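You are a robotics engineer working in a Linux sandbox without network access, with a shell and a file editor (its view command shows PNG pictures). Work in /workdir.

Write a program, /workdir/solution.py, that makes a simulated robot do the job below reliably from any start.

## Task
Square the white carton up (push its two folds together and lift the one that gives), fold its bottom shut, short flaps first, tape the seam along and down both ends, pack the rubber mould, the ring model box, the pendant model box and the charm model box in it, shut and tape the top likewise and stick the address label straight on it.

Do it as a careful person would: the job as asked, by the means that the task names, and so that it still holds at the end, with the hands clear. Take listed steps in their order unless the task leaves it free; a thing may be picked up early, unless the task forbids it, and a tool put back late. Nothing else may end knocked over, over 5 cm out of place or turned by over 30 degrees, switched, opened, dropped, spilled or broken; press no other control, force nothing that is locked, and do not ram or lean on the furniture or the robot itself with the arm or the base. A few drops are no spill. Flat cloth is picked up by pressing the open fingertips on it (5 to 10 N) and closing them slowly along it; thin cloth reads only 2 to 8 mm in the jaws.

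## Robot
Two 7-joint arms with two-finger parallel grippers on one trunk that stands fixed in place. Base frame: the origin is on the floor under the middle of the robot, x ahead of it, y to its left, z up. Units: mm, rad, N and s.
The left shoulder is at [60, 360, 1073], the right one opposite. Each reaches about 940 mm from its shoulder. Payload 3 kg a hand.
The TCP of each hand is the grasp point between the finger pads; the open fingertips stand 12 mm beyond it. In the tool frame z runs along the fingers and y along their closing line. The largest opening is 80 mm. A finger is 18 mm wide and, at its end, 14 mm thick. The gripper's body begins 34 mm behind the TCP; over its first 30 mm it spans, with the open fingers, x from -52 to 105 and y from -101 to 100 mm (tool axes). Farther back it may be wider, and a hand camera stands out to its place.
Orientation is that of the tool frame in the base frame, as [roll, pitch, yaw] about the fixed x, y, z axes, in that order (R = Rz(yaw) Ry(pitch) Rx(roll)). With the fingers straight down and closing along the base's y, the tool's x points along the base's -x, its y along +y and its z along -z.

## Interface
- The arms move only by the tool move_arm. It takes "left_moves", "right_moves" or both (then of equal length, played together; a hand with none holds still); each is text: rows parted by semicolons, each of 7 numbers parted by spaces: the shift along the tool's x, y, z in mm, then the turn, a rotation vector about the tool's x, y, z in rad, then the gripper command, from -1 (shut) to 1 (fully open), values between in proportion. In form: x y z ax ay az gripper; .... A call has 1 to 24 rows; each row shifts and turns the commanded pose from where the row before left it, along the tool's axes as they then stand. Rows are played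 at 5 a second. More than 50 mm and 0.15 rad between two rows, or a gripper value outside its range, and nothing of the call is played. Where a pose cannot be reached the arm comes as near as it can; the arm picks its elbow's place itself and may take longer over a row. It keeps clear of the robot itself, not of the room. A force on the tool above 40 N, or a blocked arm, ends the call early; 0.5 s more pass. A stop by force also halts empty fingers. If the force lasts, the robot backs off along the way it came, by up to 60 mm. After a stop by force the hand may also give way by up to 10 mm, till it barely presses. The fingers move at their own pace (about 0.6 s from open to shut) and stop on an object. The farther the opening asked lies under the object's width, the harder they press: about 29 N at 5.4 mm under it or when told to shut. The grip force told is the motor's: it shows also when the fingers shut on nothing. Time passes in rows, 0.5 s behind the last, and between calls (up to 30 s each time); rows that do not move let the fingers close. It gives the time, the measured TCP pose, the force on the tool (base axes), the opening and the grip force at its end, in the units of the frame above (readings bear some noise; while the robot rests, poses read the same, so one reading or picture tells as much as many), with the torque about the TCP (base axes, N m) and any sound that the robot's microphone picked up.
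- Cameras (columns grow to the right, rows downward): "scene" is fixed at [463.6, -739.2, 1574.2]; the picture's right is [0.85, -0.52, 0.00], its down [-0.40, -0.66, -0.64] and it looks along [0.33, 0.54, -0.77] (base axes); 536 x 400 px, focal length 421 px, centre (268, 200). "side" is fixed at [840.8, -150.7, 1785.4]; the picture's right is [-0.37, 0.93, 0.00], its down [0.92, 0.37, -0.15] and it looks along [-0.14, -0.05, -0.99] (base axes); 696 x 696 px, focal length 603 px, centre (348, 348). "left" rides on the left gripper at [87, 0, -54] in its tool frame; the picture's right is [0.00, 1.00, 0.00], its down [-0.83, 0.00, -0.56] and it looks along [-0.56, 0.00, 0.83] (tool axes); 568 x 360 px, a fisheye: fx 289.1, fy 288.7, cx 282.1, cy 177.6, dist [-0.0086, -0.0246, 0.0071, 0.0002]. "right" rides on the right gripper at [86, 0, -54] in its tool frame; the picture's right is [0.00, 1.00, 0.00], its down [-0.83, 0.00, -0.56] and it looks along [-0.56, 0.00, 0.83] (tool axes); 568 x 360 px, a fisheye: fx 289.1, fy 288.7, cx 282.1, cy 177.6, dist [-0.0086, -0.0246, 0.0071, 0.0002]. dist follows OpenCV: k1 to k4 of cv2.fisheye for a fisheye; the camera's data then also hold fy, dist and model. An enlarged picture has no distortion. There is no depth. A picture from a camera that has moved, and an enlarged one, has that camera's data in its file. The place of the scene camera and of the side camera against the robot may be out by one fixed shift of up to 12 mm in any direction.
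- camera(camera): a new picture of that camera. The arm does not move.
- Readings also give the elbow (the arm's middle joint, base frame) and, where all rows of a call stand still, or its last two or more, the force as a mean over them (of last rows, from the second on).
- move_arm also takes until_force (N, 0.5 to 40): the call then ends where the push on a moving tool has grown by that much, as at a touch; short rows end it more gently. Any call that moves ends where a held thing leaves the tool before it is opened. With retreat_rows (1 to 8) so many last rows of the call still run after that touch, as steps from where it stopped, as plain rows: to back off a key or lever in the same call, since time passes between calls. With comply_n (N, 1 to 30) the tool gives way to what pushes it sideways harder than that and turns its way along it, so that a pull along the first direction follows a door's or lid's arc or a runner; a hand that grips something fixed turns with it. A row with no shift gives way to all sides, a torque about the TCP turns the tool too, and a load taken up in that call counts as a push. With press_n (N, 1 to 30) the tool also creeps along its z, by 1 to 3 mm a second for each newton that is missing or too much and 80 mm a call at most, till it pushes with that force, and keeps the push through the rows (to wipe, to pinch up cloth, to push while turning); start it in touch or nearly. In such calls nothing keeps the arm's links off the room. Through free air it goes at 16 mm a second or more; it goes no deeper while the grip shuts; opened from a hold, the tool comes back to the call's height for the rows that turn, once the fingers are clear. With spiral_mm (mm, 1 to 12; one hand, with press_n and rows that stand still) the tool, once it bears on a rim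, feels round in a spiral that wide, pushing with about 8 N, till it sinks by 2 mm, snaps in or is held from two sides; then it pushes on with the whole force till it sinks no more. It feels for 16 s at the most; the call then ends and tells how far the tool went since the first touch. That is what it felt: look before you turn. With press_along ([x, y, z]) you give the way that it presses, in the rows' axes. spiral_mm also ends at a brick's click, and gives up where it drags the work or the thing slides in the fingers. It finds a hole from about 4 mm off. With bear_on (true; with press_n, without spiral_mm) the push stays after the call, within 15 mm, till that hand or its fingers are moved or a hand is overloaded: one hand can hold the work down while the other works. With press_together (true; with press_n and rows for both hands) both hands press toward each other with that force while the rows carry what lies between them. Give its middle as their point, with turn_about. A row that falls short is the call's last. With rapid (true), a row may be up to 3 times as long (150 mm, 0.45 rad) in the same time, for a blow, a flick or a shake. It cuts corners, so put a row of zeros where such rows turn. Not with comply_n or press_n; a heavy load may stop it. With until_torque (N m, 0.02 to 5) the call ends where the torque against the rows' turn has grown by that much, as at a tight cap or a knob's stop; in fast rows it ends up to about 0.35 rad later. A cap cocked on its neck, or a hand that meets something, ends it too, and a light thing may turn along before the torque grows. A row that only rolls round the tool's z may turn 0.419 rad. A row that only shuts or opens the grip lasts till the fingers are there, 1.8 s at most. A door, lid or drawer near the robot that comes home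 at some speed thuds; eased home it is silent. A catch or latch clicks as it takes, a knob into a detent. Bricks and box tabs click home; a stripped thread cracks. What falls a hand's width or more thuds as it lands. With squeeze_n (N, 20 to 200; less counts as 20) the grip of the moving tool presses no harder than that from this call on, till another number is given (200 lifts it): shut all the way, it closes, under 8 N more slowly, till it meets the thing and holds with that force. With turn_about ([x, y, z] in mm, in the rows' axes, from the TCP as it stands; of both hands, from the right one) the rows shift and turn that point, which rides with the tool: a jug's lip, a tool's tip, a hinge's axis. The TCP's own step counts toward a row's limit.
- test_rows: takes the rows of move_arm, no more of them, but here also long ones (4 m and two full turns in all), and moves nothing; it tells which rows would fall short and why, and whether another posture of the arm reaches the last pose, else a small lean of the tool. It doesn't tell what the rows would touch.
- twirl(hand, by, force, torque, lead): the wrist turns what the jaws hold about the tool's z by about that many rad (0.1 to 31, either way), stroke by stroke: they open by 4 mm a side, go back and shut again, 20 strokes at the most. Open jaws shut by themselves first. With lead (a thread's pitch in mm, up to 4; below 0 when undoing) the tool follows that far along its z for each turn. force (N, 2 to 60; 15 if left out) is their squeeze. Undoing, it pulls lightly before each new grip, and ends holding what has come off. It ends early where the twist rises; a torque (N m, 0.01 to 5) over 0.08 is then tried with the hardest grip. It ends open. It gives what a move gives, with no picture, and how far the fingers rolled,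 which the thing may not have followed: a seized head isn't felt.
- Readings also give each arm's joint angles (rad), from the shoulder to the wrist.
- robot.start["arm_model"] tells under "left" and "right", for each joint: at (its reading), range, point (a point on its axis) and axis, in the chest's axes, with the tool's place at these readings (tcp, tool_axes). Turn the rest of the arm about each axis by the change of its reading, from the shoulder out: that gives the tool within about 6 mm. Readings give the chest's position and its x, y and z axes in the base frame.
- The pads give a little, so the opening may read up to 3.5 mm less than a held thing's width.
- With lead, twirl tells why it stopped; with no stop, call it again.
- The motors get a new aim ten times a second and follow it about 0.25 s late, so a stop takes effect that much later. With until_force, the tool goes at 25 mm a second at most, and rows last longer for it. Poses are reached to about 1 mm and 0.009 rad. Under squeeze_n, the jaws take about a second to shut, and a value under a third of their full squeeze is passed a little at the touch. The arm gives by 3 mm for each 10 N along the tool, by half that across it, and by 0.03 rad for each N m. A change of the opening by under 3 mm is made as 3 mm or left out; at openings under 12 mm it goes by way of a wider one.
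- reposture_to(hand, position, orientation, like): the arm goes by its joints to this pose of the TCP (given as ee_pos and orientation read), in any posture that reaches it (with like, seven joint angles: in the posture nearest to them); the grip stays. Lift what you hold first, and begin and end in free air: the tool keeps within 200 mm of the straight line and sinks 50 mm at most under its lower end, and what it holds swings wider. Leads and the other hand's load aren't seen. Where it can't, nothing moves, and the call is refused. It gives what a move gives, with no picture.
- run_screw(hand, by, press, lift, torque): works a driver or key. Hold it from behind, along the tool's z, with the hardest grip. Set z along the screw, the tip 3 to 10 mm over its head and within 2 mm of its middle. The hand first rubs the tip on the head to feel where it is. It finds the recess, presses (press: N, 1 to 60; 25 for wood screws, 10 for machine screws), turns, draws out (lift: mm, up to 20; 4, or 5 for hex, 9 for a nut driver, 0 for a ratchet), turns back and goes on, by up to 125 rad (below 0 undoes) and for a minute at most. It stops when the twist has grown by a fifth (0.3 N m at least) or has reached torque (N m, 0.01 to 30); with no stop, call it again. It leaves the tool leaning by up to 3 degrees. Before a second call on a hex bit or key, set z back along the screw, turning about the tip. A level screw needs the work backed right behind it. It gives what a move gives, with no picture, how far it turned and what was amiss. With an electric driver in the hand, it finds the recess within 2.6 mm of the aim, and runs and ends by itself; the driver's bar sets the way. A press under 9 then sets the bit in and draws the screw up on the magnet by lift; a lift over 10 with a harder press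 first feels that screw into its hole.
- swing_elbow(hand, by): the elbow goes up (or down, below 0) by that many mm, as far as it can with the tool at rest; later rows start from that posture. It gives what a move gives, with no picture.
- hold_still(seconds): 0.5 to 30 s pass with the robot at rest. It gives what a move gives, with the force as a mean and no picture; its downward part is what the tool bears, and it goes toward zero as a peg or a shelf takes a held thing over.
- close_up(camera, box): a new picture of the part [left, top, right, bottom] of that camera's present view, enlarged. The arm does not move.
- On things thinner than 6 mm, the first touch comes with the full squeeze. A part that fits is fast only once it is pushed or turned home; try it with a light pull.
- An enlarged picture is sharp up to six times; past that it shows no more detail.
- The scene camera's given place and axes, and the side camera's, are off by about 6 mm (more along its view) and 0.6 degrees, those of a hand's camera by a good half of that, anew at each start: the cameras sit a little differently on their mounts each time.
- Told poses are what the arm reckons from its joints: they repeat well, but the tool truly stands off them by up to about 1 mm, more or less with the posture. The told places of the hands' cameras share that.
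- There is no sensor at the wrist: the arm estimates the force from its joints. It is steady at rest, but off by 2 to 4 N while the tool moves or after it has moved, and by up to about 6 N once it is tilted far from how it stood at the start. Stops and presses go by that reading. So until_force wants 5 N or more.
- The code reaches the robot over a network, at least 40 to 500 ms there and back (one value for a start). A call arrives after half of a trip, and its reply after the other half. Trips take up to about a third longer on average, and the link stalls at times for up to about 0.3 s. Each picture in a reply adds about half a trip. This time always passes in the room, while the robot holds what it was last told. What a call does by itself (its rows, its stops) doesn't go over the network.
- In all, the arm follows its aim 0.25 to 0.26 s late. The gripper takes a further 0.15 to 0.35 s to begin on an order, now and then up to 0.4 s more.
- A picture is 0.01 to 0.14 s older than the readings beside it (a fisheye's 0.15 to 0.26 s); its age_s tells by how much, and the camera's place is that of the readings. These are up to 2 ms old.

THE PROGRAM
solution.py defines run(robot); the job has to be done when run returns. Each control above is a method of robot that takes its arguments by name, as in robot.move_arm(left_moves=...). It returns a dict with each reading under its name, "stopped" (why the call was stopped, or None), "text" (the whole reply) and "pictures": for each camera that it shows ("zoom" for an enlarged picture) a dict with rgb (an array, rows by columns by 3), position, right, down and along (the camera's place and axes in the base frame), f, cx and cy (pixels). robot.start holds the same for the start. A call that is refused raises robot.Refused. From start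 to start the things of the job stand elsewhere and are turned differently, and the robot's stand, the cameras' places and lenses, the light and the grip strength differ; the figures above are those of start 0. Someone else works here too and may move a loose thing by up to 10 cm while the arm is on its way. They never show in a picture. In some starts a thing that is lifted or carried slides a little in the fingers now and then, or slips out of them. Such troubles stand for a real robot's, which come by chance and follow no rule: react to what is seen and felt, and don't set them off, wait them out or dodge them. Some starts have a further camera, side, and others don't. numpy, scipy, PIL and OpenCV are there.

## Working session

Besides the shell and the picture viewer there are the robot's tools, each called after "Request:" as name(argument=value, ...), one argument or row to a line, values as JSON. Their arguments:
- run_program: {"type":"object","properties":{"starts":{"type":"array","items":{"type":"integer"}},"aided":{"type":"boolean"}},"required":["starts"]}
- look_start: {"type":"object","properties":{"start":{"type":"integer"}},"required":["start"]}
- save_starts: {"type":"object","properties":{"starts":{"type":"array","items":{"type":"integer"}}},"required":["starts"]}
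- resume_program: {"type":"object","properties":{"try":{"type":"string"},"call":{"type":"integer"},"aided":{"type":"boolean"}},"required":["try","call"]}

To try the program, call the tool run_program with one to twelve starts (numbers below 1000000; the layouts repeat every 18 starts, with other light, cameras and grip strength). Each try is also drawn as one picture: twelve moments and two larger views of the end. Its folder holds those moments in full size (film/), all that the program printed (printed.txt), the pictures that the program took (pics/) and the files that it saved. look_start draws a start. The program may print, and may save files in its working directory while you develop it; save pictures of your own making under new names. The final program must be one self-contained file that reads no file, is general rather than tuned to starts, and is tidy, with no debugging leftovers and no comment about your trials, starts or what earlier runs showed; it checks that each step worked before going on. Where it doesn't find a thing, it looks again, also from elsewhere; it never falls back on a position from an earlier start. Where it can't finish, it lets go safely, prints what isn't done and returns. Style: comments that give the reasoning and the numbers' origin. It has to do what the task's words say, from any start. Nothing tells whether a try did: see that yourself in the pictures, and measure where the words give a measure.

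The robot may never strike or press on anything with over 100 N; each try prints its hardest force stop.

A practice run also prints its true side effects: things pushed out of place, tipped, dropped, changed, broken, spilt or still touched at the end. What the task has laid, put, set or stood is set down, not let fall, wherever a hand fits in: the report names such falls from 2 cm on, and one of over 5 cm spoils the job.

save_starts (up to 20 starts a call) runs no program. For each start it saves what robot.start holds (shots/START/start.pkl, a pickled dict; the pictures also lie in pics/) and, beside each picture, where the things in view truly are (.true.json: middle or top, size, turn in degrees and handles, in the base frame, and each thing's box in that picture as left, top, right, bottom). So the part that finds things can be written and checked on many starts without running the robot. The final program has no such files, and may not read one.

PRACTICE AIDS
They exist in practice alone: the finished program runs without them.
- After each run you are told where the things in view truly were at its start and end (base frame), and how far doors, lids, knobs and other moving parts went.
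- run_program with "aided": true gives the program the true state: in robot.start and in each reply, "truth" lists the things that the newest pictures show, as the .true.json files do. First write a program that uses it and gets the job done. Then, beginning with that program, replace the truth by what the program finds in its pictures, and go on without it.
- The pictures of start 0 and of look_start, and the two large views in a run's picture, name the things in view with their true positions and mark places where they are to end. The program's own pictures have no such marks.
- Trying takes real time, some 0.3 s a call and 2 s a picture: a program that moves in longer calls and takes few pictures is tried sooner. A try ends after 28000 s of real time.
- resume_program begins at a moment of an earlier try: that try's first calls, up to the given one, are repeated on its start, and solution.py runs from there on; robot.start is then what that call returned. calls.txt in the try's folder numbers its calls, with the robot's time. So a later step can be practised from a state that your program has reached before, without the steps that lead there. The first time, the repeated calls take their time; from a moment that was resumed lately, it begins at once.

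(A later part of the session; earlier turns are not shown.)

```bash
cd /workdir && sq() { sed 's/\[ */[/g; s/  */ /g' | cut -c1-150; }; awk '/^== 4/{p=1} /^== 5/{p=0} p' runs/102_start49/log.txt | sq | grep -v "see \(feeder\|rubber\|ring\|pend\|charm\)\|bear<" | head -44; echo ......; awk '/^== 11/{p=1} p' runs/102_start49/log.txt | sq | grep -v "see \(feeder\)\|bear<"
```

```text
== 4 tape the bottom #261 t=566
 .grip<pick t=573 r p[599.4 -275.8 1099.8] F[-1. -1.3 -0.5] o60.1
 see gun #269 [589.9 -522.9 739.9] -8.9 moved 1.5 0.1 q94/1 
 .pick t=588 r p[633.7 -530.3 766.4] F[-1.6 0.7 -0.3] o60.1
 .grip<pick t=590 r p[633.7 -530.6 766.1] F[-1.4 -0.1 0. ] o22.1
 .pick t=592 r p[633.1 -529.9 895.5] F[0. -0.7 -3.9] o22.1
 INHAND gun [2. -0. -3.]
 see carton #280 [600.6 -102. 863.9] -1.3 moved 0.4 0.2 q93/1 sk88.3 [87. 35. 87. 46.] TRUE [601.5 -101. 864. ] y-1.0 sk[88.3] Kb39 fb46 lb88 rb88 
 .draw_tape t=618 l p[538. -101. 940.2] F[0.1 -0.1 11. ] o79.5
 .draw_tape t=620 l p[538.2 -101.5 927.4] F[-1.8 1.4 14.2] o68.6
draw aim [132. 0. -60.] dev [0. 3.4 -0.6] sw 10 F [-1. -1.7 -1.2] o22.1 L [-2. 0. 14.]
 heard rip
start_tape aim [83. -0. 13.] dev [6.6 1.6 -3.8] sw 21 F [4.7 -2.8 -5.8] o25.7 L [-3. 0. 14.]
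 heard rip
draw aim [88. -0. 9.] dev [-3.8 3. 3.8] sw 21 F [1.2 -1.8 6.1] o22.8 L [-2. -1. 14.]
 heard rip, rip
draw aim [40. -0. 9.] dev [-4.3 2.5 3.3] sw 16 F [1.6 -2.1 6.3] o23.1 L [-1. -1. 13.]
 .draw_tape t=634 l p[615.6 -104.4 926.7] F[-7.4 -0.3 15.9] o69.3 | r p[799.5 -102.4 1096.1] F[-3.8 -2.5 -1.5] o22.8
 .draw_tape t=639 l p[663.9 32.7 998.3] F[-1.4 2.5 0. ] o69.6
 heard rip, rip, rip
 heard rip
draw aim [-100. -0. 9.] dev [-2.6 4.9 0.4] sw -14 F [-1.7 -1. 2.6] o26.7 L [-1. 1. 1.]
 INHAND gun [6. -12. 1.]
 see carton #296 None q45/35 sk88.3 [90. 90. 90. 90.] TRUE [644.2 -101.5 886. ] y-1.0 sk[88.2] Kb90 fb90 lb90 rb90 
 .draw_tape t=656 l p[662.2 -41.9 931.3] F[-0.5 1.2 0.8] o69.6
draw aim [-126. 0. -10.] dev [-0.7 2. -3. ] sw -70 F [-0.1 0.1 -3.6] o22.1 L [-3. 2. 12.]
bear aim [-124. 0. -10.] dev [0.7 3.3 -1.6] sw -70 F [-0.7 -1.1 -3.8] o22.1 L [-3. 2. 12.]
bear aim [-122. -0. -10.] dev [0.9 2.8 -1.8] sw -70 F [-2. -3.4 -4.5] o22.1 L [-4. 3. 13.]
bear aim [-120. 0. -10.] dev [0.7 2.3 -1.2] sw -70 F [-2.7 -3.6 -4.9] o22.1 L [-3. 2. 12.]
bear aim [-118. -0. -10.] dev [0.7 3.2 -1.5] sw -70 F [-1.3 -1.8 -2.7] o22.1 L [-3. 2. 12.]
bear aim [-116. -0. -10.] dev [0.5 2.9 -0.7] sw -70 F [-2.7 -4.5 -3.1] o22.1 L [-3. 2. 12.]
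bear aim [-115. -0. -10.] dev [0.6 2.9 -1.5] sw -70 F [-3.6 -3.9 -3.5] o22.1 L [-3. 2. 12.]
bear aim [-114. -0. -10.] dev [-0. 2.5 -1.5] sw -70 F [-2.4 -3.1 -4.9] o22.1 L [-3. 2. 12.]
bear aim [-112. -0. -10.] dev [0.6 3.5 -1.2] sw -70 F [-2.2 -3.3 -4.5] o22.1 L [-3. 2. 12.]
draw aim [-106. -0. -58.] dev [-1.4 4.7 -3.9] sw -70 F [-5.3 -1.5 -2.8] o22.1 L [1. 2. 12.]
draw aim [-107. -0. -58.] dev [1.7 4.3 -1.8] sw -45 F [-2.4 -1.8 -6.1] o22.4 L [-1. 3. 13.]
draw aim [-107. -0. -58.] dev [1.1 4.6 -2.1] sw -41 F [-1.4 -1. -5.6] o22.4 L [0. 3. 12.]
draw aim [-107. -0. -58.] dev [-1.3 4.8 -1.9] sw -38 F [-4.6 -1.7 -4.6] o22.4 L [0. 2. 12.]
draw aim [-107. -0. -58.] dev [-5. 6.5 -2.1] sw -34 F [-11.9 -1.6 1.5] o22.4 L [3. 1. 11.]
draw aim [-109. -0. -58.] dev [-4.9 5.9 -2.1] sw -32 F [-8.9 -1.6 0.5] o22.4 L [3. 2. 11.]
draw aim [-136. -0. 70.] dev [1.5 2.5 -1.7] sw -20 F [-0.8 -1. -3.6] o22.1 L [1. 3. 12.]
 .draw_tape t=693 l p[663.5 32.7 999.2] F[-1.4 0. 1.3] o69.6
 heard snap
 .put t=703 r p[632.6 -529. 806. ] F[-0.2 -2.3 -2.2] o22.1
......
== 11 tape the top #887 t=1889
 .grip<pick t=1893 r p[522. -222.9 1024.4] F[-1.1 -0.1 0.8] o59.7
 see gun #896 [597.6 -522.7 739.9] -9.0 moved 1.1 0.2 q94/1 
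 .pick t=1911 r p[641.9 -529.3 766.3] F[-1.4 -1.4 3.9] o59.7
 .grip<pick t=1913 r p[641.7 -529.3 766.3] F[-2.2 -1.5 6.1] o22.1
 .pick t=1915 r p[640.9 -530.2 895.5] F[0.3 -2.9 -5.6] o22.1
 INHAND gun [2. 1. -2.]
 see carton #907 [552.8 -43.6 789.6] -10.1 moved 3.8 0.6 q95/1 sk94.5 [85. 41. 83. 46.] TRUE [558. -44. 790.] y169.0 sk[88.9] Kt44 ft45 lt88 rt87 
 .draw_tape t=1940 l p[491.7 -32.5 866.2] F[-0.4 -0.6 10.8] o79.9
 .draw_tape t=1942 l p[491.7 -32.8 853.2] F[-0.1 -0.9 15.3] o69.0
draw aim [132. -0. -60.] dev [-2. 2.8 0.2] sw 10 F [0.5 -0.6 -2.2] o22.1 L [-0. -1. 16.]
 heard rip, snap, rip
start_tape aim [83. -0. 13.] dev [6.3 0.7 -1.8] sw 21 F [4.3 0.2 -6.7] o26.4 L [-3. -1. 16.]
 heard rip
draw aim [88. -0. 9.] dev [9.1 4.3 13.2] sw 19 F [14.1 2.8 25.3] o24.4 L [-1. -2. 14.]
press_roller aim [89. -0. 13.] dev [7.5 4.2 9.5] sw 19 F [10.3 1.9 17.4] o24.4 L [-2. -1. 15.]
press_roller aim [91. -0. 17.] dev [5.9 3.4 6. ] sw 19 F [8.1 2.8 9.8] o24.4 L [-2. -1. 15.]
press_roller aim [91. -0. 18.] dev [5.3 3.3 4.6] sw 19 F [8.3 2.3 7.9] o24.4 L [-2. -1. 15.]
draw aim [42. 2. 18.] dev [9.8 4. 5.3] sw 13 F [8.4 0.6 12.5] o30.4 L [-1. -2. 14.]
 .draw_tape t=1960 l p[565.6 -48.2 853. ] F[-15. 1.2 18.1] o69.6 | r p[753.3 -72.5 1034.7] F[1.9 -1.6 4.2] o30.4
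 .draw_tape t=1965 l p[635.5 81.2 924.5] F[-0.7 1.2 0.8] o69.6
 heard rip
 heard rip, rip
draw aim [-102. 2. 18.] dev [-0.9 1.6 1.1] sw -15 F [2.7 -0.7 2.4] o22.1 L [-0. 2. 1.]
 INHAND gun [5. 0. 1.]
 see carton #926 [505.8 -35.7 789.6] -15.0 moved 127.7 4.9 q93/35 sk92.1 [90. 90. 90. 90.] TRUE [505. -34. 790.] y165.0 sk[88.9] Kb90 Kt90 ft90 lb90 l
 .draw_tape t=1982 l p[496.2 29.3 857.9] F[-1. 0.6 1.4] o69.6
 heard rip, rip, rip
 ! right hand out of reach, approached as far as the arm can row 16 (row 16: joint 5 at its end (1 is at the shoulder); short by 8.0 mm and 0.035 rad)
Trouble: the right arm did not reach its pose
OOPS #931 Trouble <lambda>/tape/draw_tape/draw/go/move/move
fail t=1996 l p[496.4 29.8 854.5] F[-4.3 3.7 16.3] o69.6 | r p[265.4 14.4 994.9] F[0.6 -0.2 -4.5] o22.1
 T v02_fail carton [487, -109, 790] y165.0 t90 Kbf=90 Ktf=90 ftf=90 ltf=90 rbf=90 rtf=90 rw=88.9
 .withdraw t=2001 l p[496.9 29.1 989.7] F[0. 1.6 -0.5] o69.6
 heard snap
 .put t=2018 r p[643.2 -529.2 806.1] F[1.2 0.1 -4. ] o22.1
 .touch<put! t=2023 r p[642.5 -529.7 773.3] F[0.8 1.4 -3.2] o22.1
 .put t=2027 r p[643.2 -528.8 831.7] F[-0.1 0.3 -0.6] o36.0
 .put t=2028 r p[599.7 -522.2 864.7] F[0.6 1.1 -0.4] o79.9
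 see gun #948 [602.7 -526.2 739.9] -7.1 moved 6.1 1.9 q94/1 
 see carton #953 [504.1 -33.3 789.6] -14.9 moved 2.9 0.1 q98/1 sk91.2 [90. 90. 90. 90.] TRUE [505. -33.8 790. ] y165.0 sk[88.9] Kb90 Kt90 fb90 ft90 lt
 see gun #957 [602.3 -527.8 739.9] -7.1 moved 1.7 0.0 q95/1 
 site [512. -40. 790.] -12 140 60s
 hop left True d0.52 err 0.05 32.5s [-1.24 1.17 1.99 2.01 -0.93 1.72 0.9 ] [-0.71 1.08 1.66 1.71 -1.06 1.59 1.02] 
 see carton #970 [503.6 -32.4 789.6] -15.0 moved 1.1 0.0 q98/1 sk91.1 [90. 90. 90. 90.] TRUE [505. -33.8 790. ] y165.0 sk[88.9] Kb90 Kt90 fb90 ft90 lt
 .drag t=2097 r p[504. -32.2 855.4] F[-3.4 0.6 0.1] o79.9
 .drag t=2101 r p[513.5 -38.7 852.2] F[-2.9 3.2 7.5] o79.5
 .drag t=2103 r p[513.3 -40.2 979.1] F[-0.3 0.9 0.9] o79.9
 see carton #977 [515.5 -39.1 789.6] -12.5 moved 3.1 0.5 q90/1 sk91.2 [90. 90. 90. 90.] TRUE [514.2 -40.2 790. ] y168.0 sk[88.9] Kb90 Kt90 fb90 ft90 l
 .grip<pick t=2106 r p[513.4 -39.9 979.1] F[0. -0.2 0.8] o60.1
 see gun #982 [603.8 -526.7 739.9] -7.1 moved 1.9 0.0 q92/1 
 .pick t=2115 r p[648.7 -531.1 766.6] F[0.3 1.6 1.8] o60.1
 .grip<pick t=2117 r p[648.5 -531.2 766.3] F[0.4 0.5 2. ] o22.1
 .pick t=2119 r p[647.2 -530.9 895.9] F[0.5 -1. -5.7] o22.1
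 STOP stopped (right hand): the held thing left the tool; the commanded pose is now the measured one
Trouble: stopped (right hand): the held thing left the tool; the commanded pose is now the measured one
OOPS #987 Trouble <lambda>/tape/travel/assume/hop/hop
fail t=2122 l p[421.5 376.4 1180. ] F[0.1 -4.5 0.6] o69.6 | r p[760. -416.9 1053.6] F[1.4 -1.6 -4.3] o0.0
 T v03_fail carton [499, -116, 790] y168.0 t90
 see carton #993 [513.4 -40.1 789.6] -12.4 moved 2.3 0.1 q98/1 sk91.3 [90. 90. 90. 90.] TRUE [514.2 -40.2 790. ] y168.0 sk[88.9] Kb90 Kt90 fb90 ft90 l
 see gun #997 [638.6 -530.5 739.9] -20.0 moved 35.0 12.9 q80/2 
 site [513. -40. 790.] -12 same 140 66s
 .grip<pick t=2179 r p[420.8 -619.5 1180.3] F[-0.6 0. 0. ] o60.1
 see gun #1011 [646.4 -527.9 739.9] -19.5 moved 8.2 0.5 q72/5 
 .pick t=2196 r p[688.8 -542.4 766.9] F[-0.3 3. 3. ] o60.1
 .grip<pick t=2198 r p[688.4 -542.3 765.7] F[-0.3 1.6 1.9] o34.0
 .pick t=2200 r p[688.1 -542.3 896. ] F[-0.2 1.9 -4.6] o34.0
 .pick t=2206 r p[688.4 -542.5 767.1] F[-1.2 0.1 -0.8] o34.0
 .grip<pick t=2208 r p[688.3 -542.8 766.1] F[-0.4 0.2 0.3] o60.1
 .pick t=2209 r p[687.9 -542.5 895.3] F[-1. 0. -1.] o60.1
 see gun #1021 [659.1 -532. 739.9] -20.4 moved 13.3 0.9 q68/5 
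 see gun #1024 [661.7 -532.3 739.9] -20.1 moved 2.6 0.3 q64/5 
 .pick! t=2224 r p[704.9 -547.5 781.2] F[0.2 1. 0.4] o60.1
 .pick t=2225 r p[704.1 -547.7 911.1] F[0.4 -0.4 -0.6] o60.1
 see gun #1030 None q57/5 
 see gun #1033 [655.6 -535.5 739.9] -21.3 moved 6.8 1.2 q80/5 
 see gun #1036 [660.9 -532.2 739.9] -19.7 moved 6.2 1.6 q72/5 
 .pick t=2247 r p[702.9 -547.5 766.7] F[-0.2 -0.2 2.9] o60.1
 .grip<pick t=2249 r p[702.9 -547.6 766.4] F[0.5 0.1 1.2] o34.0
 .pick t=2251 r p[703.1 -546.7 896. ] F[0.4 -1.2 -4. ] o34.0
 .pick t=2258 r p[702.9 -547.4 766.2] F[-1. -1.5 -1.9] o34.0
 .grip<pick t=2259 r p[702.5 -547. 766.7] F[-0.9 -1. -0.5] o60.1
 .pick t=2261 r p[702.3 -546.8 895.6] F[-0.3 0.8 0.1] o60.1
 see gun #1046 [671.5 -535.6 739.9] -20.5 moved 11.1 0.8 q69/5 
 see gun #1049 [671.2 -534.7 739.9] -19.9 moved 1.0 0.6 q66/5 
 .pick! t=2276 r p[713.8 -550.2 774.6] F[-1.3 0.2 0.6] o60.1
 .pick t=2278 r p[713. -550. 903.9] F[1.4 -0.3 -0.6] o60.1
Trouble: the gun could not be picked up
OOPS #1052 Trouble <lambda>/tape/pick
fail t=2278 l p[420.7 379.8 1180.7] F[-0.4 -2.2 -0.3] o69.6 | r p[713. -550. 903.9] F[1.4 -0.3 -0.6] o60.1
 T v04_fail carton [499, -116, 790] y168.0 t90
 .withdraw t=2282 r p[713.1 -550.7 990.1] F[-1.4 0.7 -1.9] o60.1
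 see carton #1058 [513.3 -40. 789.6] -12.5 moved 0.1 0.1 q98/1 sk91.3 [90. 90. 90. 90.] TRUE [514.2 -40.2 790. ] y168.0 sk[88.9] Kb90 Kt90 fb90 ft90 l
 see gun #1062 [671.5 -540.6 739.9] -21.2 moved 5.9 1.2 q83/1 
 site [513. -40. 790.] -13 same 140 68s
 hop left True d0.52 err 0.05 32.8s [-1.24 1.17 1.99 2.01 -0.93 1.72 0.91] [-0.71 1.08 1.66 1.71 -1.06 1.59 1.03] 
 see gun #1075 [676.9 -537.6 739.9] -20.0 moved 6.1 1.2 q68/5 
 .pick t=2350 r p[718.6 -553.2 766.5] F[-0.4 0.6 0.9] o60.1
 .grip<pick t=2352 r p[718.6 -553.1 766.1] F[-0.7 -1.3 0.6] o34.0
 .pick t=2355 r p[717.8 -552.8 896. ] F[-0.4 -0.9 -5.8] o34.0
 .pick! t=2356 r p[719. -552.5 890.7] F[-0.2 0.6 -3.9] o34.0
 .grip<pick t=2358 r p[718.2 -553.4 890.7] F[1.1 -0.8 2.8] o60.1
 .pick t=2359 r p[720.7 -554.8 1021. ] F[-0.8 -1.9 0.8] o60.1
 see gun #1085 [693.2 -544. 739.9] -19.9 moved 17.5 0.1 q64/5 
 see gun #1088 [695. -545.5 739.9] -20.9 moved 2.3 1.0 q69/5 
 .pick t=2374 r p[736.1 -560.9 765.3] F[-0.5 1. 0. ] o60.1
 .grip<pick t=2376 r p[736.2 -561.2 765.7] F[-0.6 1.4 0.1] o34.3
 .pick t=2378 r p[735.9 -561.2 895.2] F[1.9 -1.1 -4.7] o34.0
 .pick! t=2380 r p[736.7 -561.5 891.2] F[1.9 0.3 -2.6] o34.0
 .grip<pick t=2381 r p[735.8 -561.4 891.6] F[0.1 1. 1.4] o60.1
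 .pick t=2382 r p[736.3 -561.7 1020.6] F[-0.3 0.2 -1.6] o60.1
 see gun #1098 [710.7 -550.8 739.9] -20.5 moved 16.5 0.4 q64/5 
 see gun #1101 [712.3 -551.6 739.9] -21.1 moved 1.8 0.6 q68/5 
 .pick t=2397 r p[753.6 -566.9 766.1] F[-1.2 0.1 4.2] o60.1
 .grip<pick t=2399 r p[753.6 -567.1 766.2] F[-0.4 -0.1 3.5] o34.0
 STOP stopped in row 6 (right hand): the held thing left the tool; the commanded pose is now the measured one
Trouble: stopped in row 6 (right hand): the held thing left the tool; the commanded pose is now the measured one
OOPS #1105 Trouble <lambda>/tape/pick/shift/go/move/move
fail t=2401 l p[420.1 379.7 1180.2] F[-0.9 -2.1 0.7] o69.6 | r p[753.9 -567.6 894.7] F[0.2 -0.9 -0.4] o0.0
 T v05_fail carton [499, -116, 790] y168.0 t90
ENOUGH
```

```bash
cd /workdir && cp -r src bak/src_c15a && wc -l src/* && cat src/g_job.py
```

```text
   187 src/a_geom.py
   318 src/b_arm.py
   286 src/c_sight.py
   294 src/d_paths.py
   310 src/e_eyes.py
   147 src/f_sites.py
   627 src/g_job.py
  2169 total
# ---------------------------------------------------------------- the job

def close(a, b, mm, degrees):
    return max(a.gap(b) / (mm, np.radians(degrees))) < 1


def check(worked, complaint):
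    if not worked:
        raise Trouble(complaint)


class Job:
    """The steps of the job. Each begins from what it sees, so it can be tried again after trouble."""

    def __init__(self, robot):
        self.rig = Rig(robot)
        self.eyes = Eyes(self.rig)
        self.planner = Planner(self.rig, self.eyes)
        self.work = self.site = None    # what the carton was last placed for, and where
        self.held = {}                  # for a laden hand, the thing's name and the grasp on it
        self.homeless = []              # the goods for which there is no other place just now
        self.jammed = False             # whether a short flap would not pass the long ones
        self.strips = 0                 # how many ends are taped
        self.used = []                  # the goods once packed, the feeder once empty
        self.steps = [("find the things", self.eyes.survey),
                      ("square the carton up", self.erect),
                      ("stand the carton bottom up", self.stand_up),
                      ("fold the bottom shut", self.fold),
                      ("tape the bottom", lambda: self.tape(1, FLIPPING)),
                      ("turn the carton over", self.turn_over),
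                      *[("pack the " + name, lambda name=name: self.pack(name)) for name in GOODS],
                      ("fold the top shut", self.fold),
                      ("tape the top", lambda: self.tape(2, ADDRESSING)),
                      ("stick the label on", self.address)]

    @property
    def carton(self):
        return self.eyes.places["carton"]

    def loose(self):
        return [name for name in GOODS if name not in self.used]

    # ------------------------------------------------------------ keeping track

    def review(self):
        """Looks at all the things again, as they may have been moved or have slipped from a hand."""
        for name in THINGS:
            if name in self.loose() and name not in self.rig.room and self.eyes.sees_packed(name):
                self.used.append(name)
            if name not in self.used:
                hand = "right" if name in ("carton", "gun") else "left"
                self.rig.park(OTHER[hand])
                # What the carton hides just now is sought again when its turn comes.
                with suppress(*[Trouble] * (name != "carton")):
                    self.eyes.find(name, hand, [])

    def confirm(self, pictures):
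        """Measures the carton afresh; the work planned only holds if it is about where it was."""
        expected = self.carton
        seen = self.eyes.recognise("carton", pictures)
        check(seen and close(expected, seen, 25, 8), "the carton is not as expected")
        return pictures

    def take_stand(self, paths, opening):
        """Brings hands to the starts of their paths on the carton, the nearer one first."""
        for hand in sorted(paths, key=lambda hand: norm(self.rig.aim[hand].p - self.carton.p)):
            self.rig.grip(hand, opening)
            self.rig.travel(hand, self.carton @ sparse(paths[hand]))

    def hover(self, hand, name, grasps, onward=lambda grasp: []):
        """Brings a hand over the best of some grasps() on a thing; gives it in the thing's frame.

        Things may be moved while the arm is on its way, so the hand stops short, where its
        camera sees the whole thing, and seeks it again.
        """
        self.rig.park(OTHER[hand])
        for _ in range(4):
            place = self.eyes.places[name]
            paths = [place @ [before(grasp), grasp] + onward(grasp) for grasp in grasps()]
            check(paths, "there is no room to grasp the %s" % name)
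            grasp = place.inverse() @ self.rig.travel(hand, *paths)[1]
            seen = self.eyes.recognise(name, [self.eyes.shoot(hand)])
            if seen and close(place, seen, 10, 8):
                self.rig.go(hand, [seen @ grasp + z * Z for z in (80, 35)], step=20)
                return grasp
            if not seen:
                self.eyes.find(name, hand, [])
        raise Trouble("the %s does not stay in one place" % name)

    def withdraw(self):
        """Takes both hands off the work, and sets down what they still hold."""
        rig, eyes, self.site = self.rig, self.eyes, None
        for hand in HANDS:
            if hand in self.held and rig.opening(hand) < 10:
                del self.held[hand]
                rig.load[hand] = None
            if rig.load[hand] is None:
                rig.grip(hand, max(rig.jaws[hand], 40))
        low = [hand for hand in HANDS if eyes.top and rig.aim[hand].p[2] < eyes.top + 240]
        if low:
            # Level hands may have the carton between them, so they draw back before they rise.
            clear = {hand: rig.aim[hand].back(20 * (rig.aim[hand].R[2, 2] > -0.3)) for hand in low}
            rig.move({hand: [pose, pose + (eyes.top + 250 - pose.p[2]) * Z] for hand, pose in clear.items()}, step=10)
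        for hand, (name, grasp) in list(self.held.items()):
            rig.park(OTHER[hand])
            self.put(hand, name, grasp, [eyes.places[name]])

    # ------------------------------------------------------------ moving things about

    def bring(self, *works):
        """Slides the carton to a place that suits some work, and clears the goods from there."""
        placed = self.site and self.work in works and close(self.carton, self.site, 25, 8)
        if self.site and not placed:
            self.review()
        shape = self.carton.inverse() @ self.rig.room["carton"]
        stuck = [name for name in self.loose() if name in self.homeless or not self.grasps("left", name)]
        if not placed:
            self.work, self.site = self.planner.site(self.carton, shape, works, stuck)
        work = self.work

        def easy():
            return self.planner.ease([self.carton], shape, work, np.ones(1), 0.12)

        site = self.carton if placed and easy() else self.site
        needed = carried(site.p, site.R, np.vstack([filled(shape), work.balls])) + (0, 0, 0, work.berth - 4)
        for _ in range(10):
            way = self.planner.slide(self.carton, site, shape, stuck)
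            swept = np.vstack([needed, *carried(*stacked(way), filled(shape))])
            for name in self.loose():
                if name not in stuck and clearance(swept, self.rig.room[name]) < 4:
                    self.set_aside(name, swept)
            if close(self.carton, site, 4, 2) or close(self.carton, site, 8, 4) and easy():
                self.homeless = []
                return
            self.drag(way)
        raise Trouble("the carton does not follow the hand")

    def drag(self, way):
        """Slides the carton by an upright flap, or else by bearing on it."""
        rig, eyes = self.rig, self.eyes
        pinch = eyes.skew and pinching(eyes.upper)
        grasps = pinch or (dragging(LID)[1::2] if eyes.skew else dragging(12))      # a pad on each long flap
        rig.grip("right", 40 if pinch else 80)
        grasp = self.hover("right", "carton", lambda: grasps, lambda grasp: [pose @ grasp for pose in way])
        rig.go("right", self.carton @ grasp + 4 * Z, step=15)
        if pinch:
            rig.grip("right", 0, squeeze_n=200)
            rig.shift("right", 3 * Z)
        else:
            # A carton that stands on its flaps has them bent under by the drag of 10 N.
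            rig.bear("right", 6 if eyes.lower is OPEN else 10)
        grasp = self.carton.inverse() @ rig.aim["right"]
        path = subdivide([[pose @ grasp for pose in way]], 12, 0.05 if pinch else 0.02)[0][1:]
        if not pinch:
            # Two pads slip if they twist a carton on the spot; one that slides in circles turns freely.
            path = [pose + 10 * turn(Z, 45 * i) @ X for i, pose in enumerate(path)] + path[-1:]
        rig.go("right", path)
        rig.grip("right", 40 if pinch else 80)
        rig.shift("right", 130 * Z)
        eyes.place("carton", way[-1])
        eyes.find("carton", "right", [eyes.shoot("right")])

    def access(self, hand, poses, *ignored):
        """The room (mm, up to 15) that an open hand has on its way to each of some grasps."""
        rig, paths = self.rig, [[before(pose), pose + 70 * Z, pose + 35 * Z, pose] for pose in poses]
        room = clearance(carried(*stacked(sum(paths, [])), OPEN_HAND), rig.obstacles("bench", *ignored))
        ease = rig.arms[hand].postures(paths, rig.obstacles(), 16)[1]
        return np.minimum(room.reshape(-1, 4).min(1), 100 * ease - 8).clip(None, 15)

    def grasps(self, hand, name, least=0):
        """The ways in which a hand can take one of the goods, best first; it is the right that packs.

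        The hand's balls are some 6 mm too big, so at need the room may be as little as least.
        """
        ways = holds(self.eyes.things[name].size, hand == "right")
        room = self.access(hand, self.eyes.places[name] @ ways, name).clip(None, 8)
        order = np.argsort(np.linspace(0, 6, len(ways)) - room)[:12]
        return [ways[i] for i in order if room[i] > np.clip(room.max() - 2, least, 0)]

    def pick(self, hand, name, grasps, opening, squeeze):
        """Lifts a thing by one of some grasps(); gives the hand's pose in the thing's frame."""
        rig, eyes = self.rig, self.eyes
        for _ in range(4):
            rig.grip(hand, opening)
            grasp = self.hover(hand, name, grasps)
            pose, thing = eyes.places[name] @ grasp, eyes.things[name]
            if not rig.go(hand, pose, until_force=7):
                eyes.lifted |= {name} & set(GOODS)
                rig.grip(hand, 0, squeeze_n=squeeze)
                rig.shift(hand, 130 * Z, step=25)
                if abs(rig.opening(hand) - thing.size @ np.abs(grasp.R[:, 1]).round()) < 7:
                    if name in GOODS and on_edge(thing.size) and grasp.R[2, 0] < -0.5:
                        eyes.things[name], grasp = GOODS[name], laid_flat(thing.size, grasp)
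                    self.held[hand], rig.load[hand] = (name, grasp), filled(grasp.inverse() @ eyes.things[name].bulk)
                    del rig.room[name]
                    return grasp
                rig.go(hand, pose, until_force=7)
                rig.grip(hand, opening)
            rig.shift(hand, 130 * Z)
        raise Trouble("the %s could not be picked up" % name)

    def let_go(self, hand):
        self.rig.grip(hand, min(self.rig.opening(hand) + 14, 80))
        self.rig.load[hand] = None
        del self.held[hand]

    def put(self, hand, name, grasp, places):
        """Stands the held thing at the best of some places on the bench."""
        rig = self.rig
        pose = rig.travel(hand, *[[place @ grasp + z * Z for z in (110, 0)] for place in places])[1]
        rig.go(hand, pose + 40 * Z, step=25)
        rig.touch(hand, -55 * Z, 5)
        self.let_go(hand)
        self.eyes.place(name, pose @ grasp.inverse())
        rig.shift(hand, 60 * Z)
        rig.jaws[hand] = 80
        rig.go(hand, before(pose))
        self.eyes.find(name, hand, [self.eyes.shoot(hand)])
        self.eyes.lifted.discard(name)

    def set_aside(self, name, swept, hand_over=False):
        """Moves one of the goods out of the way of some balls, and before it any that hem it in.

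        To hand it over, it goes where the right hand can take it for packing.
        """
        eyes, place = self.eyes, self.eyes.places[name]
        for other in self.loose():
            beside = 0 < norm(eyes.places[other].p - place.p) < 150
            if beside and not self.grasps("left", name) and self.grasps("left", other):
                self.set_aside(other, [*swept, vec(*place.p, 90)])
        grasp = self.pick("left", name, lambda: self.grasps("left", name, -6), 80, 20)
        near = vec(450, 0 if hand_over else 300, 0)
        # The last margin is just more than half the diagonal of the largest of the goods.
        places = [Pose(p, turn(Z, yaw) @ place.R) for margin, stride in ((80, 3), (58, 3), (46, 2))
                  for p in eyes.free_spots(near, margin, swept)[:20 * stride:stride]
                  for yaw in (0, -45, 45, -90, 90)]
        room = self.access("left", [place @ grasp for place in places]) if places else vec(-9)
        if room.max() < 0:
            self.homeless.append(name)
            raise Trouble("the bench has no room for the %s" % name)
        if hand_over:
            taken = sum([place @ holds(GOODS[name].size, True)[:2] for place in places], [])
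            room = np.minimum(room, self.access("right", taken).reshape(-1, 2).max(1))
        self.put("left", name, grasp, [places[i] for i in np.flatnonzero(room > room.max() - 2)[:8]])

    # ------------------------------------------------------------ setting the carton up

    def erect(self):
        if not self.eyes.skew:
            self.bring(ERECTING)
            self.square()
            self.lock()
        self.eyes.find("carton", "left", self.look_into_mouth())
        check(abs(self.eyes.skew - 90) < 15, "the carton does not stay square")

    def look_into_mouth(self):
        return [self.eyes.look("left", self.carton.p, self.carton.yaw + 55, 380, 45)]

    def square(self):
        """Pushes the two folds together and lifts the right one; ends with that hand holding the carton square."""
        rig, eyes = self.rig, self.eyes
        self.take_stand({hand: [beside_fold(hand, 110)] + [squaring(hand, a) for a in OPENING] for hand in HANDS}, 50)
        self.confirm([eyes.shoot(hand) for hand in HANDS])
        flat = self.carton
        rig.move({hand: flat @ [beside_fold(hand, 30), beside_fold(hand, 5)] for hand in HANDS}, step=20)
        # The left fold is only 7 mm high, so that hand feels for the bench.
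        low = (rig.touch("left", -15 * Z).p - (flat @ beside_fold("left", -3)).p) * Z
        rig.move({"left": [flat @ beside_fold("left", 0) + low, flat @ squaring("left", 0) + low],
                  "right": flat @ [beside_fold("right", 0), squaring("right", 0) + 5 * X]}, step=5)
        # Where the right hand feels the carton against the left tells its length to the millimetre.
        slack = {"left": low, "right": rig.touch("right", flat.R @ X * -15).p - (flat @ squaring("right", 0)).p}
        rig.move({hand: [flat @ squaring(hand, a) + slack[hand] for a in OPENING] for hand in HANDS}, step=4)
        rig.bear("right", 25, rig.aim["right"].R[:, 2], 40)
        eyes.lower, eyes.upper, eyes.skew = OPEN, OPEN, 90
        lying = eyes.place("carton", flat @ LYING)
        rig.go("left", [rig.aim["left"] + lying.R @ by for by in (vec(-15, 0, 0), vec(-40, 20, 0))], step=8)
        rig.shift("left", 180 * Z)
< truncated lines 287-314 >
...ANDS}
                                    for k in range(3))
        self.take_stand({hand: carton.inverse() @ (approach[hand] + carry[hand] + retreat[hand]) for hand in HANDS}, 40)
        check(not rig.move({hand: approach[hand][:2] for hand in HANDS}, until_force=12),
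              "a hand met something beside the carton")
        idle = (rig.force("left") - rig.force("right")) @ axis
        rig.move({hand: approach[hand][2:] for hand in HANDS}, step=4)
        check((rig.force("left") - rig.force("right")) @ axis > idle + 4, "the carton is not between the hands")
        rig.move(carry, step=15, angle=0.1)
        rig.move(retreat, step=10, angle=0.1)
        return rolled(carton, axis, angle, shape)

    def look_over(self):
        eyes = self.eyes
        eyes.find("carton", "left", [eyes.look(hand, self.carton.p, -SIDE[hand] * 50) for hand in HANDS])

    def stand_up(self):
        if self.carton.R[2, 2] < 0.5:
            self.eyes.place("carton", self.roll(*STANDING_UP))
        self.look_over()

    def turn_over(self):
        eyes = self.eyes
        if eyes.lower is OPEN:
            self.bring(FLIPPING)
            carton = self.roll(*TURNING_OVER)
            eyes.lower, eyes.upper, eyes.skew = SHUT, OPEN, 90
            eyes.place("carton", carton @ Pose(0 * Z, turn(Y, 180)))
        self.look_over()

    # ------------------------------------------------------------ shutting and taping an end

    def fold(self):
        rig, eyes = self.rig, self.eyes
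        self.bring(*SEALING)
        if eyes.upper[1] < FOLDED:
            self.crease()
            rig.grip("right", 80)
            gap = FLAP * (sin(eyes.upper[2]) - sin(eyes.upper[0])) / 2
            rig.go("right", self.carton @ holding_short_flaps(gap), step=12)
            self.fold_long_flap("left", 1)
        self.stand_by_flaps(1)
        if eyes.upper[3] < FOLDED:
            self.fold_long_flap("right", 3)
        self.stand_by_flaps(3)

    def crease(self):
        """Overbends the short flaps; each springs back by half, far enough in for one hand to hold both."""
        rig, eyes = self.rig, self.eyes
        for _ in range(7):
            self.take_stand({"left": sum(folding("left"), []),
                             "right": holding_short_flaps() + creasing(1) + creasing(-1)}, 70)
            pictures = self.confirm([eyes.shoot(hand) for hand in HANDS])
            angle, k = min((eyes.flap(k, pictures), k) for k in (0, 2))
            if angle > 49:
                return
            # The short flaps pass the long ones by 2 mm, which a lean of 1.6 degrees uses up.
            if self.jammed or eyes.upper[1::2].max() > 1.6:
                self.spread()
                continue
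            path = self.carton @ creasing(1 - k, angle)
            rig.grip("right", 0)
            rig.go("right", path[:2])
            self.jammed = rig.go("right", path[2:-1], step=6, until_force=28)
            check(not self.jammed, "a short flap is caught on a long one")
            rig.go("right", [path[-1], self.carton @ holding_short_flaps()[0]])
            eyes.expect(k, 58)
        raise Trouble("the short flaps do not stay in")

    def spread(self):
        """Bends both long flaps outward at once, so that each hand holds the carton against the other."""
        self.take_stand({hand: spreading(hand) for hand in HANDS}, 70)
        self.rig.move({hand: self.carton @ (spreading(hand) + spreading(hand)[::-1]) for hand in HANDS}, step=8)
        self.eyes.expect([1, 3], -6)
        self.jammed = False

    def fold_long_flap(self, hand, k):
        """Folds a long flap flat. It springs back by half, which still keeps the short flaps down."""
        rig = self.rig
        approach, first, second, back = self.carton @ list(folding(hand, self.eyes.upper[k]))
        rig.go(hand, approach[1:-1], step=25)
        rig.go(hand, approach[-1:] + first, step=5)
        if hand == "left":
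            rig.shift("right", 130 * Z, step=15)
            rig.shift("right", self.carton.R @ vec(0, -100, 40))
        rig.go(hand, second, step=8)
        rig.go(hand, back)
        self.eyes.expect([0, 2, k], (87, 87, 45))

    def stand_by_flaps(self, k):
        self.take_stand({hand: sum(folding(hand), []) for hand in HANDS}, 70)
        pictures = self.confirm([self.eyes.shoot(hand) for hand in HANDS])
        check(self.eyes.flap(k, pictures) > FOLDED, "a long flap does not stay in")

    def tape(self, strips, next_work):
        rig, eyes = self.rig, self.eyes
        if self.strips < strips:
            self.bring(*SEALING)
            self.pick("right", "gun", lambda: [HANDLE], 60, 200)
            rig.travel("right", self.carton @ sparse(sum(taping(self.work.onward), [])),
                       beside=self.carton @ holding_long_flaps())
            self.confirm([eyes.look("left", self.carton.p + 60 * Z, self.carton.yaw - 50, 400, 55)])
            self.draw_tape()
            self.strips += 1
            self.put("right", "gun", HANDLE, [eyes.places["gun"]])
        self.check_tape(-1, eyes.look("left", self.carton.p, self.carton.yaw - 25, 380, 50))
        # A hand only gets round to see the far wall once the carton is nearer.
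        self.bring(next_work)
        rig.park("left")
        rig.travel("right", [self.carton @ PEERING])
        self.check_tape(1, eyes.shoot("right"))

    def check_tape(self, end, picture):
        self.confirm([picture])
        if not self.eyes.taped(end, picture):
            self.strips -= 1
            raise Trouble("the tape does not run along the seam and down both ends")

    def start_tape(self, stroke):
        """Rolls up the far wall; the tape has caught there once it is heard to unwind."""
        rig, outward, clear = self.rig, self.carton.R[:, 0], self.rig.aim["right"]
        rig.sounds.clear()
        for deeper in (0, 6, 12):
            rig.go("right", [pose + -deeper * outward for pose in stroke], step=7)
            if rig.heard("rip"):
                return
            rig.go("right", [clear + 54 * Z, clear], step=7)
        raise Trouble("the tape does not catch on the carton")

    def roller_lag(self):
        """How far the carton holds the roller above where it was sent."""
        return ((self.rig.pose("right") @ GUN_GRIP.inverse()).p - (self.rig.aim["right"] @ GUN_GRIP.inverse()).p)[2]

    def press_roller(self):
        """Shifts the gun along its length till the roller bears on the lid with 10 N; gives that shift.

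        The force reading errs by as much as the tape needs to stick. The arm's give tells it
        better, 0.45 mm for each newton.
        """
        rig, shift = self.rig, 0
        for _ in range(3):
            missing = np.clip(4.5 - self.roller_lag(), -4, 4)
            if abs(missing) < 1:
                break
            rig.shift("right", missing * rig.aim["right"].R @ GUN_GRIP.R[0], step=3)
            shift += missing
        return shift

    def draw_tape(self):
        """One strip from the far wall to the near one, while the left hand holds the carton."""
        rig, eyes, carton, onward = self.rig, self.eyes, self.carton, self.work.onward
        ahead = carton.R[:, 0]
        slide = onward * ahead
        parts, steady = iter(carton @ taping(onward)), (carton + slide) @ steadying()
        deeper, inward = 0, 0

        def draw(path=None, step=7):
            rig.go("right", [pose + (inward - deeper * pose.R[:, 0]) for pose in path or next(parts)], step=step)

        # The pads land wide apart, as one that caught a flap's edge would drag the carton aside.
        self.take_stand({"left": helping_to_tape(onward)}, 80)
        _, over, down = carton @ holding_long_flaps()
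        rig.go("left", [over, down + 15 * Z], step=12)
        rig.jaws["left"] = 70
        rig.go("left", down, step=4)
        draw(step=20)
        self.start_tape(next(parts))
        draw()
        deeper = self.press_roller()
        draw()
        if onward:
            # The left hand drags the carton; the roller eases off, to spare it the friction.
            lifted = {"left": rig.aim["left"] + -2 * Z, "right": rig.aim["right"] + 4 * Z}
            rig.move({hand: [pose, pose + slide] for hand, pose in lifted.items()}, step=10)
            eyes.place("carton", carton + slide)
        rig.go("left", steady[:3], step=25)
        draw()
        # The carton may have lagged or been pulled back, and the roller has to clear its corner.
        eyes.expect(range(4), SHUT)
        eyes.recognise("carton", [eyes.shoot("left")])
        inward = (self.carton.p - carton.p - slide) @ ahead * ahead
        rig.go("left", [pose + inward for pose in steady[3:]], step=20)
        rig.bear("left", 14)
        inward -= 5 * ahead
        draw()
        start = rig.aim["right"].p - inward
        for _ in range(3):
            if self.roller_lag() > 5:
                rig.shift("right", -5 * ahead, step=5)
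        with suppress(Trouble):     # a weak grip gives way at less, but at enough for the tape
            rig.bear("right", 7, ahead, 14)
        inward = rig.aim["right"].p - start
        draw()
        rig.sounds.clear()
        for pose in next(parts):
            if not rig.heard("snap"):
                draw([pose])
        draw(step=15)
        rig.go("left", steady[:1:-1], step=25)

    # ------------------------------------------------------------ packing

    def pack(self, name):
        """Makes two stacks by turns. In the task's order each thing ends 15 mm above the other
        stack, which the camera has to clear."""
        rig, eyes = self.rig, self.eyes
        if name in self.used:
            return
        count = list(GOODS).index(name)
        side = 1 - 2 * (count % 2)
        height = sum(thing.shape[..., 2].max() for thing in list(GOODS.values())[count::-2])
        self.bring(FILLING)
        for _ in range(3):
            if self.grasps("right", name) and not on_edge(eyes.things[name].size):
                break
            self.set_aside(name, [], hand_over=True)
        self.pick("right", name, lambda: self.grasps("right", name), 80, 20)
        check(any(self.stow(side, height, aside) for aside in (0, -4, 4)), "the hand does not get into the carton")
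        check(eyes.sees_packed(name), "the %s is not seen in the carton" % name)
        self.used.append(name)

    def stow(self, side, height, aside):
        """Lowers the held thing onto its stack and lets go; tells whether it got there."""
        rig, eyes = self.rig, self.eyes
        self.confirm([eyes.look("right", self.carton @ vec(0, 25 * side, 60), self.carton.yaw + 90 * side, 310, 10)])
        path = rig.travel("right", self.carton @ packing(side, height, aside))
        check(rig.opening("right") > 20, "one of the goods slipped from the hand")
        rig.go("right", path[1], step=25)
        if not rig.go("right", path[2:-1], step=5, until_force=12):
            rig.go("right", path[-1], step=5, until_force=8)
        arrived = rig.pose("right").p[2] < path[-1].p[2] + 14
        if arrived:
            self.let_go("right")
        rig.go("right", [pose for pose in path[::-1] if pose.p[2] > rig.aim["right"].p[2]], step=15)
        return arrived

    # ------------------------------------------------------------ the label

    def address(self):
        if "feeder" not in self.used:
            self.bring(ADDRESSING)
            self.take_label()
        if self.rig.load["left"] is not None:
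            self.lay_label()
        self.smooth_label()

    def take_label(self):
        rig, eyes, way = self.rig, self.eyes, OFFERED @ peeling()
        rig.grip("left", 60)
        self.hover("left", "feeder", lambda: way[:1], lambda _: eyes.places["feeder"] @ way)
        feeder = eyes.places["feeder"]
        rig.go("left", feeder @ way[:2], step=10)
        rig.grip("left", 0, squeeze_n=200)
        rig.go("left", feeder @ way[2:], step=8)
        bare = shown([eyes.shoot("left")], feeder @ OFFERED @ brick(40, 40, 0), "dark")
        check(bare.mean() > 0.5, "the label stays on the feeder")
        rig.load["left"] = filled(boxes((-38, 38, -60, 0, 0, 100)))
        self.used.append("feeder")

    def lay_label(self):
        """The glue clings to a finger, so the right hand holds the label down while the left draws away."""
        rig, eyes = self.rig, self.eyes
        rig.travel("left", self.carton @ LABEL @ sparse(sum(labelling(), [])))
        rig.grip("right", 30)
        self.confirm([eyes.look("right", self.carton.p, self.carton.yaw + 110, 340, 40)])
        label = self.carton @ LABEL
        lay, leave = label @ labelling()
        rig.go("left", lay, step=6)
        rig.go("right", rig.travel("right", label @ dabbing(40, 30), beside=leave)[1], step=20)
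        rig.bear("right", 12)
        rig.grip("left", 10)
        rig.load["left"] = None
        rig.go("left", leave, step=1.5)
        rig.shift("left", label.R @ vec(-45, 0, 45))
        rig.shift("right", 60 * Z)

    def smooth_label(self):
        """Dabs the label down all over, as wiping would drag the carton; then checks it by its red band."""
        rig, label = self.rig, self.carton @ LABEL
        rig.park("left")
        rig.travel("right", label @ (dabbing(48) + dabbing(-48)))
        for x, opening in ((-4, 30), (-34, 30), (-50, 44), (26, 44), (42, 44)):
            down = label @ dabbing(x)[1]
            rig.jaws["right"] = opening
            rig.go("right", [down + 25 * Z, down], step=12)
            rig.bear("right", 12)
            rig.shift("right", 30 * Z)
        rig.jaws["right"] = 80
        rig.shift("right", 100 * Z)
        pictures = self.confirm([self.eyes.look("right", self.carton.p, label.yaw, 320, 25)])
        seen, share = locate(boxes((-20, -7, -33, 33, 0, 1)), self.carton @ LABEL, pictures, "red", 10)
        check(share > 0.4 and close(seen, self.carton @ LABEL, 20, 5), "the label does not lie straight on the lid")

    # ------------------------------------------------------------ seeing it through

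    def attempt(self, step):
        """Tries a step up to five times, with a fresh look round after each trouble; tells if it worked."""
        for again in range(5):
            try:
                if again:
                    self.withdraw()
                if again and self.work:
                    self.review()
                step()
                return True
            except Exception as trouble:
                print("Trouble:", trouble)
        return False

    def leave_off(self):
        for action in (self.withdraw, lambda: self.rig.park("left"), lambda: self.rig.park("right")):
            try:
                action()
            except (Trouble, self.rig.robot.Refused) as trouble:
                print("Trouble:", trouble)


def run(robot):
    job = Job(robot)
    while job.steps and job.attempt(job.steps[0][1]):
        job.steps.pop(0)
    job.leave_off()
    print("Not done: " + "; ".join(name for name, _ in job.steps) if job.steps else "Done.")
```

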